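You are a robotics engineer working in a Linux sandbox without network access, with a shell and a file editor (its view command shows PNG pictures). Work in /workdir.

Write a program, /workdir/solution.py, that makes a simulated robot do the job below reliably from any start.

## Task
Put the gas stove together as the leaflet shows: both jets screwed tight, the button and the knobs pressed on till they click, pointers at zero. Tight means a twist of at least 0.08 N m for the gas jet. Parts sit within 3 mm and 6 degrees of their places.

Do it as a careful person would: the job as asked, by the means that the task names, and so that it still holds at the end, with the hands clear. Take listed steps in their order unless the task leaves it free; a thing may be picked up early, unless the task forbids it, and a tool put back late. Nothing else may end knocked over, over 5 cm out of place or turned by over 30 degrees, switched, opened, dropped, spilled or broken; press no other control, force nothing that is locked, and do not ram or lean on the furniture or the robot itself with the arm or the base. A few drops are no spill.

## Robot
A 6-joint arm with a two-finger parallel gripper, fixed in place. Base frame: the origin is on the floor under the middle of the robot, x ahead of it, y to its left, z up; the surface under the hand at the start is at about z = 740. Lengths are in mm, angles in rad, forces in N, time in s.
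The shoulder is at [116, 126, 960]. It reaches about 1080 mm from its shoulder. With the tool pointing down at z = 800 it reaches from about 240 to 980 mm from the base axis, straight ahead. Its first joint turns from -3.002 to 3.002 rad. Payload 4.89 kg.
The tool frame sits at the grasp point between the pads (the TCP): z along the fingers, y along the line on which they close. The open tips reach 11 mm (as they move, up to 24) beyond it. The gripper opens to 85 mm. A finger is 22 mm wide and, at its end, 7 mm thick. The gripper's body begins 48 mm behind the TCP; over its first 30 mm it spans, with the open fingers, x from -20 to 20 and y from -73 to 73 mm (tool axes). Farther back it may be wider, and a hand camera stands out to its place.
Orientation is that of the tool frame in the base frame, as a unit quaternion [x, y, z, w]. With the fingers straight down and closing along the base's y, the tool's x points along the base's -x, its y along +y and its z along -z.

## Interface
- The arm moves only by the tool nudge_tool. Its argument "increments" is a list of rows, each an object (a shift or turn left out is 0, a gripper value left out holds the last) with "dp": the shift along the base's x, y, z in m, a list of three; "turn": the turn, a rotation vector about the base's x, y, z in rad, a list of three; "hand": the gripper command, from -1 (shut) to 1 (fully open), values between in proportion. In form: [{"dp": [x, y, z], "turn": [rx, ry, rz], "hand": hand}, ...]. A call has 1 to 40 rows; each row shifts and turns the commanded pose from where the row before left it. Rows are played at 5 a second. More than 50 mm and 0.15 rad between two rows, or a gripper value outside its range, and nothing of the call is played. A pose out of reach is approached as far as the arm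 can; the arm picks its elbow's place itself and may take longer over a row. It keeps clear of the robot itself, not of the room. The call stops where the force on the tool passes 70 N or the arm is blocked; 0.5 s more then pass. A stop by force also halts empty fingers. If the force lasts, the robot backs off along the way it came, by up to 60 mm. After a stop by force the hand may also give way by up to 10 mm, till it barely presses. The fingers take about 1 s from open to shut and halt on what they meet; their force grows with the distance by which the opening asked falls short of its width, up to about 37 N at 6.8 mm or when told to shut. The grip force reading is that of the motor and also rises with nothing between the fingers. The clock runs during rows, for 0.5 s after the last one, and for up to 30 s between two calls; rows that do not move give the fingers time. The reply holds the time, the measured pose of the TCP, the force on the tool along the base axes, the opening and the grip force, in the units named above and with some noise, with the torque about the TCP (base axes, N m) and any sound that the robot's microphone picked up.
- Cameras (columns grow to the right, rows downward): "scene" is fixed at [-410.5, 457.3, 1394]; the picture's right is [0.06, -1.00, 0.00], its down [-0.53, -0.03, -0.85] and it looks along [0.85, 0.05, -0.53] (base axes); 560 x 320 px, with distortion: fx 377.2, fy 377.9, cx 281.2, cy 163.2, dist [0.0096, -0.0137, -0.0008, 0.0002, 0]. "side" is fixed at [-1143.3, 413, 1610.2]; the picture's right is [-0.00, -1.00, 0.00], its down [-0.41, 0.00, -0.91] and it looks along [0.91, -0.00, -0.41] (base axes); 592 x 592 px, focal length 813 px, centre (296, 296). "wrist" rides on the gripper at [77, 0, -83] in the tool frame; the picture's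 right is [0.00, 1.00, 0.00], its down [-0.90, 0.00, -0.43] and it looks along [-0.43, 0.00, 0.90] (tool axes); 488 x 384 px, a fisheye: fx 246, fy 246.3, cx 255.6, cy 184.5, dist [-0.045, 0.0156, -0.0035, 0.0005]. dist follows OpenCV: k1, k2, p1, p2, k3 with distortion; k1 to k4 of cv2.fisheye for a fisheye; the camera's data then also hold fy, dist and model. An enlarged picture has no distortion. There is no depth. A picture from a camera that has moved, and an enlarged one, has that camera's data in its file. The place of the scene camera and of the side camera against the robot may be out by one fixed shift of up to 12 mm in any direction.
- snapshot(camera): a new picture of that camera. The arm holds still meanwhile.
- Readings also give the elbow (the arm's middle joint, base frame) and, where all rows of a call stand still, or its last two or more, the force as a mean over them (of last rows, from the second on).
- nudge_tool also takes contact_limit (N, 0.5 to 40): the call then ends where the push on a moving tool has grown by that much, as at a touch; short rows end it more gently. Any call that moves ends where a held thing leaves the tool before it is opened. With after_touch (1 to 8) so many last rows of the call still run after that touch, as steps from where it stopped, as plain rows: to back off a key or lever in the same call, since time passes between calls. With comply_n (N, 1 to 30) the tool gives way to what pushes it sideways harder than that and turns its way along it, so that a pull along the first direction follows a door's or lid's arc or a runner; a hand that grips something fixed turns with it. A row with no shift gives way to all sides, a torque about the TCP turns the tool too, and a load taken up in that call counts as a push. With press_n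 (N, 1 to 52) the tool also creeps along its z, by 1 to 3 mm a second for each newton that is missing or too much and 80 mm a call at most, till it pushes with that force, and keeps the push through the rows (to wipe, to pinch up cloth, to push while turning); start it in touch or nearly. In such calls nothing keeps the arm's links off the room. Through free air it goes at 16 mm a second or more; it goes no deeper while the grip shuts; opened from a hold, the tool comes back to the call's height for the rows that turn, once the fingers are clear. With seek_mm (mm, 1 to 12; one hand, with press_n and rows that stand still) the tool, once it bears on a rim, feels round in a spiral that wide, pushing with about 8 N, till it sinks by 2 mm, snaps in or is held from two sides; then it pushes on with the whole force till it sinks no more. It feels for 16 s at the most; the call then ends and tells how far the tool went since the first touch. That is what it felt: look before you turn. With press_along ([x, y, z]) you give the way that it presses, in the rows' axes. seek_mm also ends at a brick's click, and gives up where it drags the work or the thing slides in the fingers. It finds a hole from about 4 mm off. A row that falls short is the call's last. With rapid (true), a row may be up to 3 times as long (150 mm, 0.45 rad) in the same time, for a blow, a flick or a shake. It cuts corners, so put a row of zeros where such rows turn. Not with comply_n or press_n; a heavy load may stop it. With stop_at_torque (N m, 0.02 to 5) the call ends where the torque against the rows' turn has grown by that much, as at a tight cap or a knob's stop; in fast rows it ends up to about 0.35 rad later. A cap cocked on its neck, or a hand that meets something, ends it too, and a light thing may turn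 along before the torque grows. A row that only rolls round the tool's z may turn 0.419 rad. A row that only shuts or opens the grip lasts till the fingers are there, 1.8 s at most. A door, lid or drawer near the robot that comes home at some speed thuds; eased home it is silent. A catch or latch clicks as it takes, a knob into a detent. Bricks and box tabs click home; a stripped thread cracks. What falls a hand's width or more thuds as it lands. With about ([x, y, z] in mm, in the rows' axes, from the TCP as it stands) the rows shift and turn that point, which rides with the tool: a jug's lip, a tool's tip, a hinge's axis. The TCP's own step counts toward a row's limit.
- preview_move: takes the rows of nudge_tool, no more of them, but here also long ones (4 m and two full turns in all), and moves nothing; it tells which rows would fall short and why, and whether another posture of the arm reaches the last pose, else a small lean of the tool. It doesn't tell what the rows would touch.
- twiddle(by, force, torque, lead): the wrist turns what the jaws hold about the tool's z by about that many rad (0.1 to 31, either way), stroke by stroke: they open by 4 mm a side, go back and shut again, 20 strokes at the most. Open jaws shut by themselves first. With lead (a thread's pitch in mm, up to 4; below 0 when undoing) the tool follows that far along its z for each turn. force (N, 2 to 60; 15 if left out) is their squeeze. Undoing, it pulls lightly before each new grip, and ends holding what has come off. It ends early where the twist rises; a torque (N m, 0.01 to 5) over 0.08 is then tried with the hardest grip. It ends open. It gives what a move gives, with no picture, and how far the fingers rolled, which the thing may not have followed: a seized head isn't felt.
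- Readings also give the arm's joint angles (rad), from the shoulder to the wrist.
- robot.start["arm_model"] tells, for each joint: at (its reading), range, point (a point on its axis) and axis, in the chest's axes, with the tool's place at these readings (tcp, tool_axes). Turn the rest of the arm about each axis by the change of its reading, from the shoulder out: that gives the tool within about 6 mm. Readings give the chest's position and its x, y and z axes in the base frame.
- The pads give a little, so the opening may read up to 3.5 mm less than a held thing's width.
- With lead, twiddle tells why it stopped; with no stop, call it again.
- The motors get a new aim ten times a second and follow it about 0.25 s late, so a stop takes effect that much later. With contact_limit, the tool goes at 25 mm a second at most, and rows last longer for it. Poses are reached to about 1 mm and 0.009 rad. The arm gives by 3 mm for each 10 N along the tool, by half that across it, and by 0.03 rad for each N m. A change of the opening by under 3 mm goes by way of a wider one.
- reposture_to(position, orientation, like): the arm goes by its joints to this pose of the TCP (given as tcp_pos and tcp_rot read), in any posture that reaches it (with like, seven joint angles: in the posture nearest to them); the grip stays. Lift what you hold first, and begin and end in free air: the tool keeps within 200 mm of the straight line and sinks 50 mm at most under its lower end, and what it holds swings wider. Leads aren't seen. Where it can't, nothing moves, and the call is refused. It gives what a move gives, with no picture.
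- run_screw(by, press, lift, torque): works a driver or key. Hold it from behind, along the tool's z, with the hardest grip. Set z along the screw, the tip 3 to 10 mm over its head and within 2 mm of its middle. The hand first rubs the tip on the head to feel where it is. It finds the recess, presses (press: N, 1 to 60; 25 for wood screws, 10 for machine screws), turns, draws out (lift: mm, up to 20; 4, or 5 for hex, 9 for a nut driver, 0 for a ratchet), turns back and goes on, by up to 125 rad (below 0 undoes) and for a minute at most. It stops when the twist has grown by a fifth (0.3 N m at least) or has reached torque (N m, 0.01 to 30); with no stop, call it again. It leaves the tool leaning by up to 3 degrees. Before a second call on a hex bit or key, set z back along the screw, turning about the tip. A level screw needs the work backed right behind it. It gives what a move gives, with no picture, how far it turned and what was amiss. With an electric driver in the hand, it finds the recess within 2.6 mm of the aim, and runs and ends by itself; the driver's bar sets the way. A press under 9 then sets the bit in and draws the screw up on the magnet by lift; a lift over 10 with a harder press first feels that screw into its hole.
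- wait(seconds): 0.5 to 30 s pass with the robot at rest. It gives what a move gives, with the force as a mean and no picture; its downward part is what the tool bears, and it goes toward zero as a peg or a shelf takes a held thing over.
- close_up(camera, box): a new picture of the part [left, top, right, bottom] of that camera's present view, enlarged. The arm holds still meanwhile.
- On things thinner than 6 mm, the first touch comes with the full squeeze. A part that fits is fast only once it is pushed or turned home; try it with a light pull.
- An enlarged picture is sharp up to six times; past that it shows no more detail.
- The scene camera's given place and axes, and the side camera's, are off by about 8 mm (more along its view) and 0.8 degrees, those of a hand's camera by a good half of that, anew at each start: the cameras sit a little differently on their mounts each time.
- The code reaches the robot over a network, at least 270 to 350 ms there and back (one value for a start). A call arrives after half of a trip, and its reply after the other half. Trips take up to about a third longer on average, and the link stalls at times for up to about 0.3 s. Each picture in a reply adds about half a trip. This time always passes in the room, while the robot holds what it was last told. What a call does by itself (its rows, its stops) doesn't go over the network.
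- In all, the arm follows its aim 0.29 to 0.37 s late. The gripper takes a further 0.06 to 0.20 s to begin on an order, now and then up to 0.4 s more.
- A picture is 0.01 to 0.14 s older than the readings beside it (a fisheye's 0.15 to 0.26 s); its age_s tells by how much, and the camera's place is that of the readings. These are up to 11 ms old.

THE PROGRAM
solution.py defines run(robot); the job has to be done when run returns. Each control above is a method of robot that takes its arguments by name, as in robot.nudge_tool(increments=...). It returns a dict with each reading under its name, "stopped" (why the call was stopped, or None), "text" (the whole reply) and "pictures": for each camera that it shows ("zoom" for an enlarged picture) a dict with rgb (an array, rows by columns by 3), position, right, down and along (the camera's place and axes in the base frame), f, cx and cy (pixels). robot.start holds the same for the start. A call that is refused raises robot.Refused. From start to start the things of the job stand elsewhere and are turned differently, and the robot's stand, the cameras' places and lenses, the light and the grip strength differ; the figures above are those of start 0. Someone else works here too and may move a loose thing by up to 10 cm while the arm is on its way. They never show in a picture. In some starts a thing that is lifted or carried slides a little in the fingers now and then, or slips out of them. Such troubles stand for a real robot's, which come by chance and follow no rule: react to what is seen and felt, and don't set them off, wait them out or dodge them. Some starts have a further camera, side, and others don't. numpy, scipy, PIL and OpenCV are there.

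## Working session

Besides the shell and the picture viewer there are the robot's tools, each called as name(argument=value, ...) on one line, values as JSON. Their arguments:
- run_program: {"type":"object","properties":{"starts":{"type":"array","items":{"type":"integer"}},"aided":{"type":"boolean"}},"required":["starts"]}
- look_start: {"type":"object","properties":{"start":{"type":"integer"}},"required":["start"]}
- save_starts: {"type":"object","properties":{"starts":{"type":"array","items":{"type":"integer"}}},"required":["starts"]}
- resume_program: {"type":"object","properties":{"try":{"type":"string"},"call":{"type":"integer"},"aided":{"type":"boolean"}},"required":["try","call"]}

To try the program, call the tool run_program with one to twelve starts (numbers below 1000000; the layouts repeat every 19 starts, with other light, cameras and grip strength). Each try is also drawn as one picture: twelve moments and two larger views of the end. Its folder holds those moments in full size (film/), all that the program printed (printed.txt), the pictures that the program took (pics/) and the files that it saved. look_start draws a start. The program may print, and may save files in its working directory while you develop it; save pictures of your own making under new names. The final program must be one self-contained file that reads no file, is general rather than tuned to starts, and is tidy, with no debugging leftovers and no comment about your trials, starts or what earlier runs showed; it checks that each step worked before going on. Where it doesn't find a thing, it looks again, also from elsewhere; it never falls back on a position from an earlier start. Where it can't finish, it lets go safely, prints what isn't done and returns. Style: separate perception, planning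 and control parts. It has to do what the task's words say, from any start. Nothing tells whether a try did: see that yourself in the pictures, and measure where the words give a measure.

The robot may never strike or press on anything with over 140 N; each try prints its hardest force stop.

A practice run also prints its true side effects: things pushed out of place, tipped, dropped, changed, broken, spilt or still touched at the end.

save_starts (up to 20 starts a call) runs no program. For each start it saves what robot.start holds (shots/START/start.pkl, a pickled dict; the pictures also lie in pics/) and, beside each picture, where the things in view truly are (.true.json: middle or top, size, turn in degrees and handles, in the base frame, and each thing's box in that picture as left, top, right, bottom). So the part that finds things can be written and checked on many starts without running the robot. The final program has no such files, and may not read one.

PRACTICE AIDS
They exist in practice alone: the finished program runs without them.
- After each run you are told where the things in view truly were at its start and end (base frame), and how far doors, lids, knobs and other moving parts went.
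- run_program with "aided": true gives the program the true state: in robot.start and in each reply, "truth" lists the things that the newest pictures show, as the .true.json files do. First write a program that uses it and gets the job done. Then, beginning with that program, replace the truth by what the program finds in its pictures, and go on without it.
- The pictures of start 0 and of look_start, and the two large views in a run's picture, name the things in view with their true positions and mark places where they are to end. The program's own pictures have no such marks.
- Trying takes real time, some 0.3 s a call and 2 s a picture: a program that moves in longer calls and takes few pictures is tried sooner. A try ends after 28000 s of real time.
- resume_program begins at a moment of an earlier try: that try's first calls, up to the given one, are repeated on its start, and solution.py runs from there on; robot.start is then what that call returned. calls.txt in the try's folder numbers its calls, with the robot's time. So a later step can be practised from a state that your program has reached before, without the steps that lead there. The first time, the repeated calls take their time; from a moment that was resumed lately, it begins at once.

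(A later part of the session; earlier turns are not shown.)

run_program(starts=[2,4,5,6,7,8,9,10,11,12,14,15], aided=true)

```text
start 2: the program ran to its end; ended at 1782 s after 712 calls; force stops 0; side effects: none; picture: runs/016_start2/film.png
truly, at the start (base frame, mm): gas stove body middle [573.0, 373.0, 775.0], turned -44.0 degrees; drip dish middle [338.0, 588.0, 749.0], turned -40.0 degrees; mixer tube middle [404.0, 294.0, 760.0], turned 12.0 degrees; large flame crown middle [111.0, 561.0, 752.0], turned 171.0 degrees; large burner cap middle [317.0, 347.0, 747.0], turned -156.0 degrees; lower pan bar middle [421.0, 759.0, 793.0], turned 37.0 degrees; upper pan bar middle [397.0, 791.0, 793.0], turned 37.0 degrees; drip dish middle [844.0, 255.0, 749.0], turned -45.0 degrees; mixer tube middle [542.0, 176.0, 760.0], turned -172.0 degrees; small flame crown middle [960.0, 44.0, 752.0], turned -150.0 degrees; small burner cap middle [634.0, 76.0, 747.0], turned -128.0 degrees; lower pan bar middle [841.0, 130.0, 793.0], turned 47.0 degrees; upper pan bar middle [871.0, 103.0, 793.0], turned 47.0 degrees; gas jet middle [353.0, 477.0, 748.0], turned 135.0 degrees; stove knob middle [171.0, 495.0, 753.0], turned -44.0 degrees; gas jet middle [474.0, 156.0, 748.0], turned 132.0 degrees
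truly, at the end (base frame, mm): gas stove body middle [573.0, 373.0, 775.0], turned -44.0 degrees; drip dish middle [517.0, 445.0, 795.0], turned -54.0 degrees; mixer tube middle [285.0, 470.0, 760.0], turned 32.0 degrees; large flame crown middle [521.0, 429.0, 823.0], turned 50.0 degrees; large burner cap middle [525.0, 418.0, 829.0], turned -159.0 degrees; lower pan bar middle [517.0, 445.0, 834.0], turned 1.0 degrees; upper pan bar middle [517.0, 445.0, 834.0], turned 91.0 degrees; drip dish middle [518.0, 446.0, 807.0], turned 12.0 degrees; mixer tube middle [647.0, 321.0, 811.0], turned -170.0 degrees; small flame crown middle [646.0, 321.0, 835.0], turned -134.0 degrees; small burner cap middle [646.0, 320.0, 848.0], turned -113.0 degrees; lower pan bar middle [647.0, 321.0, 834.0], turned 1.0 degrees; upper pan bar middle [647.0, 321.0, 834.0], turned 91.0 degrees; gas jet middle [517.0, 445.0, 811.0], turned -164.0 degrees; stove knob middle [451.0, 377.0, 803.0], turned -44.0 degrees; gas jet middle [647.0, 321.0, 811.0], turned -85.0 degrees

start 4: the program ran to its end; ended at 1885 s after 717 calls; force stops 0; side effects: none; picture: runs/016_start4/film.png
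truly, at the start (base frame, mm): gas stove body middle [788.0, 171.0, 775.0], turned -90.0 degrees; drip dish middle [858.0, 423.0, 749.0], turned -91.0 degrees; mixer tube middle [728.0, 445.0, 760.0], turned 44.0 degrees; large flame crown middle [597.0, 228.0, 752.0], turned 75.0 degrees; large burner cap middle [449.0, 468.0, 747.0], turned 93.0 degrees; lower pan bar middle [788.0, 568.0, 793.0], turned 1.0 degrees; upper pan bar middle [787.0, 608.0, 793.0], turned 1.0 degrees; drip dish middle [792.0, -120.0, 749.0], turned -73.0 degrees; mixer tube middle [592.0, 28.0, 760.0], turned 156.0 degrees; small flame crown middle [525.0, 76.0, 752.0], turned -126.0 degrees; small burner cap middle [591.0, -276.0, 747.0], turned -113.0 degrees; lower pan bar middle [858.0, -229.0, 793.0], turned 6.0 degrees; upper pan bar middle [862.0, -269.0, 793.0], turned 6.0 degrees; gas jet middle [645.0, 361.0, 748.0], turned 8.0 degrees; stove knob middle [605.0, 415.0, 753.0], turned -105.0 degrees; gas jet middle [618.0, 75.0, 748.0], turned -127.0 degrees
truly, at the end (base frame, mm): gas stove body middle [788.0, 171.0, 775.0], turned -90.0 degrees; drip dish middle [803.0, 260.0, 795.0], turned -33.0 degrees; mixer tube middle [803.0, 261.0, 811.0], turned 47.0 degrees; large flame crown middle [803.0, 261.0, 835.0], turned 74.0 degrees; large burner cap middle [802.0, 261.0, 848.0], turned 62.0 degrees; lower pan bar middle [802.0, 261.0, 834.0], turned -46.0 degrees; upper pan bar middle [802.0, 261.0, 834.0], turned 44.0 degrees; drip dish middle [817.0, 21.0, 803.0], turned -59.0 degrees; mixer tube middle [546.0, -166.0, 760.0], turned 114.0 degrees; small flame crown middle [819.0, 15.0, 801.0], turned -166.0 degrees; small burner cap middle [781.0, 35.0, 805.0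], turned -6.0 degrees; lower pan bar middle [859.0, -228.0, 793.0], turned 5.0 degrees; upper pan bar middle [801.0, 81.0, 834.0], turned 45.0 degrees; gas jet middle [803.0, 261.0, 811.0], turned 150.0 degrees; stove knob middle [706.0, 81.0, 803.0], turned -90.0 degrees; gas jet middle [486.0, 292.0, 748.0], turned -146.0 degrees

start 5: the program ran to its end; ended at 1362 s after 572 calls; force stops 0; side effects: none; picture: runs/016_start5/film.png
truly, at the start (base frame, mm): gas stove body middle [629.0, -23.0, 775.0], turned -87.0 degrees; drip dish middle [710.0, 235.0, 749.0], turned -90.0 degrees; mixer tube middle [458.0, 166.0, 760.0], turned -133.0 degrees; large flame crown middle [590.0, 215.0, 752.0], turned -90.0 degrees; large burner cap middle [422.0, 271.0, 747.0], turned -132.0 degrees; lower pan bar middle [686.0, 360.0, 793.0], turned -9.0 degrees; upper pan bar middle [692.0, 400.0, 793.0], turned -9.0 degrees; drip dish middle [685.0, -282.0, 749.0], turned -90.0 degrees; mixer tube middle [416.0, -253.0, 760.0], turned 75.0 degrees; small flame crown middle [635.0, -518.0, 752.0], turned -61.0 degrees; small burner cap middle [390.0, -42.0, 747.0], turned 28.0 degrees; lower pan bar middle [672.0, -403.0, 793.0], turned 5.0 degrees; upper pan bar middle [676.0, -443.0, 793.0], turned 5.0 degrees; gas jet middle [462.0, 52.0, 748.0], turned -3.0 degrees; stove knob middle [522.0, 249.0, 753.0], turned -150.0 degrees; gas jet middle [427.0, -164.0, 748.0], turned 164.0 degrees
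truly, at the end (base frame, mm): gas stove body middle [628.0, -23.0, 775.0], turned -87.0 degrees; drip dish middle [637.0, 67.0, 795.0], turned -43.0 degrees; mixer tube middle [638.0, 68.0, 811.0], turned -158.0 degrees; large flame crown middle [638.0, 67.0, 835.0], turned -162.0 degrees; large burner cap middle [637.0, 67.0, 848.0], turned 168.0 degrees; lower pan bar middle [638.0, 67.0, 834.0], turned -42.0 degrees; upper pan bar middle [637.0, 68.0, 834.0], turned 48.0 degrees; drip dish middle [646.0, -113.0, 795.0], turned -56.0 degrees; mixer tube middle [646.0, -112.0, 811.0], turned 108.0 degrees; small flame crown middle [646.0, -112.0, 835.0], turned -162.0 degrees; small burner cap middle [645.0, -112.0, 848.0], turned 31.0 degrees; lower pan bar middle [663.0, -341.0, 743.0], turned 1.0 degrees; upper pan bar middle [649.0, -115.0, 833.0], turned 48.0 degrees; gas jet middle [637.0, 68.0, 811.0], turned 130.0 degrees; stove knob middle [543.0, 63.0, 803.0], turned -87.0 degrees; gas jet middle [646.0, -112.0, 811.0], turned -38.0 degrees

start 6: the program ran to its end; ended at 1461 s after 594 calls; force stops 0; side effects: none; picture: runs/016_start6/film.png
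truly, at the start (base frame, mm): gas stove body middle [609.0, 17.0, 775.0], turned -94.0 degrees; drip dish middle [703.0, 295.0, 749.0], turned -92.0 degrees; mixer tube middle [408.0, 2.0, 760.0], turned 163.0 degrees; large flame crown middle [402.0, 253.0, 752.0], turned 8.0 degrees; large burner cap middle [529.0, 417.0, 747.0], turned 107.0 degrees; lower pan bar middle [695.0, 398.0, 793.0], turned -6.0 degrees; upper pan bar middle [699.0, 438.0, 793.0], turned -6.0 degrees; drip dish middle [760.0, -276.0, 749.0], turned -81.0 degrees; mixer tube middle [613.0, -493.0, 760.0], turned -133.0 degrees; small flame crown middle [419.0, -399.0, 752.0], turned -128.0 degrees; small burner cap middle [398.0, -128.0, 747.0], turned -116.0 degrees; lower pan bar middle [595.0, -398.0, 793.0], turned 1.0 degrees; upper pan bar middle [596.0, -438.0, 793.0], turned 1.0 degrees; gas jet middle [503.0, 259.0, 748.0], turned 58.0 degrees; stove knob middle [613.0, 257.0, 753.0], turned 79.0 degrees; gas jet middle [324.0, -224.0, 748.0], turned 18.0 degrees
truly, at the end (base frame, mm): gas stove body middle [609.0, 17.0, 775.0], turned -94.0 degrees; drip dish middle [628.0, 106.0, 795.0], turned -52.0 degrees; mixer tube middle [629.0, 107.0, 811.0], turned -171.0 degrees; large flame crown middle [629.0, 107.0, 835.0], turned -11.0 degrees; large burner cap middle [628.0, 106.0, 848.0], turned 47.0 degrees; lower pan bar middle [629.0, 107.0, 834.0], turned -49.0 degrees; upper pan bar middle [616.0, -73.0, 834.0], turned 41.0 degrees; drip dish middle [617.0, -73.0, 795.0], turned -86.0 degrees; mixer tube middle [617.0, -73.0, 811.0], turned -55.0 degrees; small flame crown middle [617.0, -74.0, 835.0], turned -88.0 degrees; small burner cap middle [617.0, -74.0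, 848.0], turned -91.0 degrees; lower pan bar middle [616.0, -73.0, 834.0], turned -49.0 degrees; upper pan bar middle [628.0, 107.0, 834.0], turned 41.0 degrees; gas jet middle [628.0, 106.0, 811.0], turned 163.0 degrees; stove knob middle [533.0, 113.0, 803.0], turned -94.0 degrees; gas jet middle [617.0, -73.0, 811.0], turned -167.0 degrees

start 7: the program ran to its end; ended at 1147 s after 423 calls; force stops 0; side effects: none; picture: runs/016_start7/film.png
truly, at the start (base frame, mm): gas stove body middle [28.0, 633.0, 775.0], turned 6.0 degrees; drip dish middle [-240.0, 701.0, 749.0], turned 5.0 degrees; mixer tube middle [-393.0, 450.0, 760.0], turned -68.0 degrees; large flame crown middle [-130.0, 312.0, 752.0], turned 95.0 degrees; large burner cap middle [35.0, 398.0, 747.0], turned 83.0 degrees; lower pan bar middle [-343.0, 730.0, 793.0], turned 94.0 degrees; upper pan bar middle [-383.0, 728.0, 793.0], turned 94.0 degrees; drip dish middle [305.0, 678.0, 749.0], turned -2.0 degrees; mixer tube middle [417.0, 561.0, 760.0], turned -49.0 degrees; small flame crown middle [268.0, 576.0, 752.0], turned 179.0 degrees; small burner cap middle [120.0, 367.0, 747.0], turned 80.0 degrees; lower pan bar middle [398.0, 778.0, 793.0], turned 87.0 degrees; upper pan bar middle [438.0, 776.0, 793.0], turned 87.0 degrees; gas jet middle [-77.0, 392.0, 748.0], turned 157.0 degrees; stove knob middle [-325.0, 568.0, 753.0], turned -71.0 degrees; gas jet middle [187.0, 446.0, 748.0], turned -4.0 degrees
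truly, at the end (base frame, mm): gas stove body middle [28.0, 633.0, 775.0], turned 6.0 degrees; drip dish middle [-63.0, 638.0, 795.0], turned 56.0 degrees; mixer tube middle [-63.0, 638.0, 811.0], turned -121.0 degrees; large flame crown middle [-130.0, 312.0, 752.0], turned 95.0 degrees; large burner cap middle [-62.0, 639.0, 838.0], turned 103.0 degrees; lower pan bar middle [116.0, 654.0, 834.0], turned 51.0 degrees; upper pan bar middle [-63.0, 638.0, 834.0], turned 140.0 degrees; drip dish middle [116.0, 655.0, 795.0], turned 18.0 degrees; mixer tube middle [116.0, 655.0, 811.0], turned -14.0 degrees; small flame crown middle [115.0, 655.0, 835.0], turned -130.0 degrees; small burner cap middle [116.0, 655.0, 848.0], turned 101.0 degrees; lower pan bar middle [-63.0, 638.0, 834.0], turned 51.0 degrees; upper pan bar middle [116.0, 654.0, 834.0], turned 141.0 degrees; gas jet middle [-63.0, 637.0, 811.0], turned -85.0 degrees; stove knob middle [-54.0, 543.0, 803.0], turned 6.0 degrees; gas jet middle [116.0, 655.0, 811.0], turned 79.0 degrees

start 8: the program ran to its end; ended at 1008 s after 397 calls; force stops 0; side effects: none; picture: runs/016_start8/film.png
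truly, at the start (base frame, mm): gas stove body middle [526.0, 483.0, 775.0], turned -45.0 degrees; drip dish middle [389.0, 726.0, 749.0], turned -53.0 degrees; mixer tube middle [341.0, 363.0, 760.0], turned 130.0 degrees; large flame crown middle [144.0, 658.0, 752.0], turned 134.0 degrees; large burner cap middle [214.0, 437.0, 747.0], turned 173.0 degrees; lower pan bar middle [324.0, 810.0, 793.0], turned 34.0 degrees; upper pan bar middle [301.0, 843.0, 793.0], turned 34.0 degrees; drip dish middle [766.0, 350.0, 749.0], turned -44.0 degrees; mixer tube middle [750.0, 465.0, 760.0], turned -114.0 degrees; small flame crown middle [728.0, 141.0, 752.0], turned -105.0 degrees; small burner cap middle [554.0, 90.0, 747.0], turned 137.0 degrees; lower pan bar middle [836.0, 262.0, 793.0], turned 26.0 degrees; upper pan bar middle [853.0, 226.0, 793.0], turned 26.0 degrees; gas jet middle [277.0, 494.0, 748.0], turned 62.0 degrees; stove knob middle [257.0, 685.0, 753.0], turned 117.0 degrees; gas jet middle [524.0, 267.0, 748.0], turned -164.0 degrees
truly, at the end (base frame, mm): gas stove body middle [526.0, 483.0, 775.0], turned -45.0 degrees; drip dish middle [471.0, 556.0, 795.0], turned -7.0 degrees; mixer tube middle [472.0, 556.0, 811.0], turned 159.0 degrees; large flame crown middle [472.0, 556.0, 835.0], turned 90.0 degrees; large burner cap middle [472.0, 556.0, 848.0], turned 158.0 degrees; lower pan bar middle [472.0, 556.0, 834.0], turned 0.0 degrees; upper pan bar middle [472.0, 557.0, 834.0], turned 90.0 degrees; drip dish middle [599.0, 429.0, 795.0], turned 2.0 degrees; mixer tube middle [599.0, 429.0, 811.0], turned -114.0 degrees; small flame crown middle [599.0, 429.0, 835.0], turned -75.0 degrees; small burner cap middle [600.0, 429.0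, 848.0], turned 167.0 degrees; lower pan bar middle [599.0, 429.0, 834.0], turned 0.0 degrees; upper pan bar middle [599.0, 429.0, 834.0], turned 90.0 degrees; gas jet middle [472.0, 556.0, 811.0], turned 165.0 degrees; stove knob middle [404.0, 489.0, 803.0], turned -45.0 degrees; gas jet middle [599.0, 429.0, 811.0], turned -31.0 degrees

start 9: the program ran to its end; ended at 987 s after 342 calls; force stops 0; side effects: none; picture: runs/016_start9/film.png
truly, at the start (base frame, mm): gas stove body middle [586.0, -79.0, 775.0], turned -92.0 degrees; drip dish middle [710.0, 185.0, 749.0], turned -90.0 degrees; mixer tube middle [376.0, -90.0, 760.0], turned -124.0 degrees; large flame crown middle [524.0, 202.0, 752.0], turned 153.0 degrees; large burner cap middle [429.0, 247.0, 747.0], turned -36.0 degrees; lower pan bar middle [745.0, 307.0, 793.0], turned 4.0 degrees; upper pan bar middle [742.0, 347.0, 793.0], turned 4.0 degrees; drip dish middle [687.0, -342.0, 749.0], turned -171.0 degrees; mixer tube middle [717.0, -561.0, 760.0], turned -72.0 degrees; small flame crown middle [515.0, -573.0, 752.0], turned 178.0 degrees; small burner cap middle [260.0, -323.0, 747.0], turned -55.0 degrees; lower pan bar middle [684.0, -438.0, 793.0], turned -3.0 degrees; upper pan bar middle [682.0, -478.0, 793.0], turned -3.0 degrees; gas jet middle [372.0, 93.0, 748.0], turned -37.0 degrees; stove knob middle [611.0, 175.0, 753.0], turned -35.0 degrees; gas jet middle [452.0, -310.0, 748.0], turned 164.0 degrees
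truly, at the end (base frame, mm): gas stove body middle [586.0, -79.0, 775.0], turned -92.0 degrees; drip dish middle [602.0, 10.0, 795.0], turned -47.0 degrees; mixer tube middle [603.0, 10.0, 811.0], turned -95.0 degrees; large flame crown middle [603.0, 10.0, 835.0], turned 121.0 degrees; large burner cap middle [603.0, 11.0, 848.0], turned -68.0 degrees; lower pan bar middle [603.0, 11.0, 834.0], turned -47.0 degrees; upper pan bar middle [603.0, 11.0, 834.0], turned 43.0 degrees; drip dish middle [596.0, -169.0, 795.0], turned -157.0 degrees; mixer tube middle [596.0, -169.0, 811.0], turned -43.0 degrees; small flame crown middle [595.0, -169.0, 835.0], turned -154.0 degrees; small burner cap middle [596.0, -169.0, 848.0], turned -12.0 degrees; lower pan bar middle [596.0, -169.0, 834.0], turned -47.0 degrees; upper pan bar middle [596.0, -170.0, 834.0], turned 43.0 degrees; gas jet middle [603.0, 11.0, 811.0], turned 124.0 degrees; stove knob middle [508.0, 14.0, 803.0], turned -92.0 degrees; gas jet middle [596.0, -169.0, 811.0], turned -12.0 degrees

start 10: the program ran to its end; ended at 1133 s after 444 calls; force stops 1, the hardest at 70 N; side effects: none; picture: runs/016_start10/film.png
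truly, at the start (base frame, mm): gas stove body middle [628.0, 30.0, 775.0], turned -92.0 degrees; drip dish middle [649.0, 302.0, 749.0], turned -98.0 degrees; mixer tube middle [315.0, 266.0, 760.0], turned -136.0 degrees; large flame crown middle [347.0, 96.0, 752.0], turned -142.0 degrees; large burner cap middle [421.0, 379.0, 747.0], turned -8.0 degrees; lower pan bar middle [690.0, 406.0, 793.0], turned 3.0 degrees; upper pan bar middle [688.0, 445.0, 793.0], turned 3.0 degrees; drip dish middle [679.0, -233.0, 749.0], turned -96.0 degrees; mixer tube middle [515.0, -498.0, 760.0], turned -78.0 degrees; small flame crown middle [308.0, -426.0, 752.0], turned 55.0 degrees; small burner cap middle [403.0, -300.0, 747.0], turned 108.0 degrees; lower pan bar middle [691.0, -347.0, 793.0], turned 13.0 degrees; upper pan bar middle [699.0, -386.0, 793.0], turned 13.0 degrees; gas jet middle [478.0, 168.0, 748.0], turned -91.0 degrees; stove knob middle [457.0, 249.0, 753.0], turned 18.0 degrees; gas jet middle [380.0, -59.0, 748.0], turned 34.0 degrees
truly, at the end (base frame, mm): gas stove body middle [628.0, 30.0, 775.0], turned -92.0 degrees; drip dish middle [645.0, 120.0, 795.0], turned -56.0 degrees; mixer tube middle [645.0, 120.0, 811.0], turned -153.0 degrees; large flame crown middle [645.0, 120.0, 835.0], turned -144.0 degrees; large burner cap middle [645.0, 120.0, 848.0], turned -55.0 degrees; lower pan bar middle [637.0, -60.0, 834.0], turned -48.0 degrees; upper pan bar middle [645.0, 120.0, 834.0], turned 42.0 degrees; drip dish middle [637.0, -60.0, 795.0], turned -83.0 degrees; mixer tube middle [638.0, -61.0, 811.0], turned -35.0 degrees; small flame crown middle [317.0, -417.0, 752.0], turned 72.0 degrees; small burner cap middle [637.0,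 -60.0, 838.0], turned 152.0 degrees; lower pan bar middle [645.0, 120.0, 834.0], turned -47.0 degrees; upper pan bar middle [638.0, -60.0, 834.0], turned 43.0 degrees; gas jet middle [645.0, 119.0, 811.0], turned 72.0 degrees; stove knob middle [550.0, 123.0, 803.0], turned -93.0 degrees; gas jet middle [637.0, -60.0, 811.0], turned -167.0 degrees

start 11: the program ran to its end; ended at 1171 s after 457 calls; force stops 0; side effects: none; picture: runs/016_start11/film.png
truly, at the start (base frame, mm): gas stove body middle [641.0, 66.0, 775.0], turned -89.0 degrees; drip dish middle [715.0, 334.0, 749.0], turned -86.0 degrees; mixer tube middle [409.0, 270.0, 760.0], turned -58.0 degrees; large flame crown middle [304.0, 188.0, 752.0], turned 150.0 degrees; large burner cap middle [542.0, 374.0, 747.0], turned -143.0 degrees; lower pan bar middle [621.0, 465.0, 793.0], turned 3.0 degrees; upper pan bar middle [619.0, 505.0, 793.0], turned 3.0 degrees; drip dish middle [710.0, -194.0, 749.0], turned -89.0 degrees; mixer tube middle [459.0, -62.0, 760.0], turned -83.0 degrees; small flame crown middle [421.0, 195.0, 752.0], turned -122.0 degrees; small burner cap middle [297.0, -318.0, 747.0], turned -143.0 degrees; lower pan bar middle [649.0, -309.0, 793.0], turned 5.0 degrees; upper pan bar middle [652.0, -349.0, 793.0], turned 5.0 degrees; gas jet middle [420.0, 134.0, 748.0], turned 102.0 degrees; stove knob middle [619.0, 350.0, 753.0], turned -78.0 degrees; gas jet middle [415.0, -174.0, 748.0], turned -22.0 degrees
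truly, at the end (base frame, mm): gas stove body middle [640.0, 66.0, 775.0], turned -89.0 degrees; drip dish middle [652.0, 156.0, 795.0], turned -39.0 degrees; mixer tube middle [652.0, 156.0, 811.0], turned -71.0 degrees; large flame crown middle [652.0, 156.0, 835.0], turned 136.0 degrees; large burner cap middle [653.0, 156.0, 848.0], turned 174.0 degrees; lower pan bar middle [651.0, 156.0, 834.0], turned -44.0 degrees; upper pan bar middle [651.0, 156.0, 834.0], turned 47.0 degrees; drip dish middle [656.0, -24.0, 795.0], turned -57.0 degrees; mixer tube middle [656.0, -24.0, 811.0], turned -67.0 degrees; small flame crown middle [657.0, -23.0, 835.0], turned -147.0 degrees; small burner cap middle [657.0, -23.0, 848.0], turned -81.0 degrees; lower pan bar middle [655.0, -24.0, 834.0], turned -44.0 degrees; upper pan bar middle [655.0, -24.0, 834.0], turned 46.0 degrees; gas jet middle [652.0, 156.0, 811.0], turned -160.0 degrees; stove knob middle [557.0, 154.0, 803.0], turned -89.0 degrees; gas jet middle [656.0, -24.0, 811.0], turned 152.0 degrees

start 12: the program ran to its end; ended at 1008 s after 397 calls; force stops 0; side effects: none; picture: runs/016_start12/film.png
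truly, at the start (base frame, mm): gas stove body middle [601.0, 459.0, 775.0], turned -47.0 degrees; drip dish middle [427.0, 745.0, 749.0], turned -41.0 degrees; mixer tube middle [427.0, 238.0, 760.0], turned -85.0 degrees; large flame crown middle [401.0, 601.0, 752.0], turned -47.0 degrees; large burner cap middle [159.0, 482.0, 747.0], turned -62.0 degrees; lower pan bar middle [267.0, 713.0, 793.0], turned 45.0 degrees; upper pan bar middle [239.0, 741.0, 793.0], turned 45.0 degrees; drip dish middle [817.0, 307.0, 749.0], turned -42.0 degrees; mixer tube middle [459.0, 334.0, 760.0], turned -22.0 degrees; small flame crown middle [636.0, 62.0, 752.0], turned 99.0 degrees; small burner cap middle [1001.0, 157.0, 747.0], turned 107.0 degrees; lower pan bar middle [883.0, 241.0, 793.0], turned 39.0 degrees; upper pan bar middle [908.0, 210.0, 793.0], turned 39.0 degrees; gas jet middle [216.0, 395.0, 748.0], turned 123.0 degrees; stove knob middle [335.0, 650.0, 753.0], turned -101.0 degrees; stove knob middle [740.0, 172.0, 753.0], turned 18.0 degrees
truly, at the end (base frame, mm): gas stove body middle [603.0, 456.0, 775.0], turned -47.0 degrees; drip dish middle [551.0, 531.0, 795.0], turned 2.0 degrees; mixer tube middle [674.0, 399.0, 811.0], turned -72.0 degrees; large flame crown middle [552.0, 531.0, 835.0], turned -110.0 degrees; large burner cap middle [552.0, 532.0, 848.0], turned -80.0 degrees; lower pan bar middle [551.0, 531.0, 834.0], turned -2.0 degrees; upper pan bar middle [551.0, 531.0, 834.0], turned 88.0 degrees; drip dish middle [674.0, 399.0, 795.0], turned 0.0 degrees; mixer tube middle [552.0, 531.0, 811.0], turned -9.0 degrees; small flame crown middle [674.0, 399.0, 835.0], turned 128.0 degrees; small burner cap middle [674.0, 400.0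, 848.0], turned 124.0 degrees; lower pan bar middle [674.0, 399.0, 834.0], turned -2.0 degrees; upper pan bar middle [674.0, 398.0, 834.0], turned 88.0 degrees; gas jet middle [674.0, 399.0, 811.0], turned -120.0 degrees; stove knob middle [482.0, 466.0, 803.0], turned -47.0 degrees; stove knob middle [604.0, 334.0, 803.0], turned -48.0 degrees

start 14: the program ran to its end; ended at 1371 s after 525 calls; force stops 0; side effects: none; picture: runs/016_start14/film.png
truly, at the start (base frame, mm): gas stove body middle [614.0, -30.0, 775.0], turned -90.0 degrees; drip dish middle [700.0, 246.0, 749.0], turned -174.0 degrees; mixer tube middle [434.0, 40.0, 760.0], turned 161.0 degrees; large flame crown middle [590.0, 215.0, 752.0], turned -90.0 degrees; large burner cap middle [485.0, 290.0, 747.0], turned 45.0 degrees; lower pan bar middle [673.0, 355.0, 793.0], turned -13.0 degrees; upper pan bar middle [682.0, 394.0, 793.0], turned -13.0 degrees; drip dish middle [667.0, -290.0, 749.0], turned -90.0 degrees; mixer tube middle [321.0, -308.0, 760.0], turned 93.0 degrees; small flame crown middle [686.0, -519.0, 752.0], turned 106.0 degrees; small burner cap middle [427.0, -145.0, 747.0], turned 39.0 degrees; lower pan bar middle [662.0, -385.0, 793.0], turned 5.0 degrees; upper pan bar middle [665.0, -425.0, 793.0], turned 5.0 degrees; gas jet middle [358.0, 109.0, 748.0], turned -52.0 degrees; stove knob middle [499.0, 191.0, 753.0], turned 42.0 degrees; gas jet middle [541.0, -312.0, 748.0], turned 143.0 degrees
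truly, at the end (base frame, mm): gas stove body middle [613.0, -30.0, 775.0], turned -90.0 degrees; drip dish middle [626.0, 60.0, 795.0], turned -144.0 degrees; mixer tube middle [627.0, 60.0, 811.0], turned 164.0 degrees; large flame crown middle [627.0, 59.0, 835.0], turned -165.0 degrees; large burner cap middle [626.0, 59.0, 848.0], turned 11.0 degrees; lower pan bar middle [627.0, 60.0, 834.0], turned -45.0 degrees; upper pan bar middle [627.0, -120.0, 834.0], turned 45.0 degrees; drip dish middle [677.0, -170.0, 795.0], turned -111.0 degrees; mixer tube middle [627.0, -120.0, 811.0], turned 138.0 degrees; small flame crown middle [626.0, -120.0, 835.0], turned 121.0 degrees; small burner cap middle [627.0, -120.0, 848.0], turned 54.0 degrees; lower pan bar middle [627.0, -120.0, 834.0], turned -45.0 degrees; upper pan bar middle [627.0, 60.0, 834.0], turned 45.0 degrees; gas jet middle [627.0, 60.0, 811.0], turned 93.0 degrees; stove knob middle [532.0, 60.0, 803.0], turned -90.0 degrees; gas jet middle [627.0, -120.0, 811.0], turned -44.0 degrees

start 15: the program ran to its end; ended at 967 s after 366 calls; force stops 0; side effects: none; picture: runs/016_start15/film.png
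truly, at the start (base frame, mm): gas stove body middle [636.0, -394.0, 775.0], turned -135.0 degrees; drip dish middle [923.0, -291.0, 749.0], turned -141.0 degrees; mixer tube middle [458.0, -357.0, 760.0], turned 67.0 degrees; large flame crown middle [581.0, -202.0, 752.0], turned -145.0 degrees; large burner cap middle [682.0, -40.0, 747.0], turned -85.0 degrees; lower pan bar middle [935.0, -176.0, 793.0], turned -45.0 degrees; upper pan bar middle [963.0, -148.0, 793.0], turned -45.0 degrees; drip dish middle [541.0, -675.0, 749.0], turned -135.0 degrees; mixer tube middle [346.0, -294.0, 760.0], turned 123.0 degrees; small flame crown middle [160.0, -625.0, 752.0], turned -164.0 degrees; small burner cap middle [192.0, -490.0, 747.0], turned 59.0 degrees; lower pan bar middle [445.0, -763.0, 793.0], turned -35.0 degrees; upper pan bar middle [422.0, -796.0, 793.0], turned -35.0 degrees; gas jet middle [610.0, -135.0, 748.0], turned -55.0 degrees; stove knob middle [794.0, -94.0, 753.0], turned -3.0 degrees; gas jet middle [420.0, -386.0, 748.0], turned 179.0 degrees
truly, at the end (base frame, mm): gas stove body middle [636.0, -394.0, 775.0], turned -135.0 degrees; drip dish middle [709.0, -341.0, 795.0], turned -96.0 degrees; mixer tube middle [709.0, -341.0, 811.0], turned 81.0 degrees; large flame crown middle [709.0, -341.0, 835.0], turned -146.0 degrees; large burner cap middle [710.0, -341.0, 848.0], turned -100.0 degrees; lower pan bar middle [710.0, -341.0, 834.0], turned -90.0 degrees; upper pan bar middle [710.0, -341.0, 834.0], turned 0.0 degrees; drip dish middle [582.0, -467.0, 795.0], turned -121.0 degrees; mixer tube middle [581.0, -467.0, 811.0], turned 138.0 degrees; small flame crown middle [582.0, -467.0, 835.0], turned -120.0 degrees;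 small burner cap middle [582.0, -467.0, 848.0], turned 88.0 degrees; lower pan bar middle [581.0, -467.0, 834.0], turned -90.0 degrees; upper pan bar middle [581.0, -467.0, 834.0], turned 0.0 degrees; gas jet middle [710.0, -341.0, 811.0], turned 119.0 degrees; stove knob middle [643.0, -273.0, 803.0], turned -135.0 degrees; gas jet middle [581.0, -467.0, 811.0], turned 74.0 degrees
```

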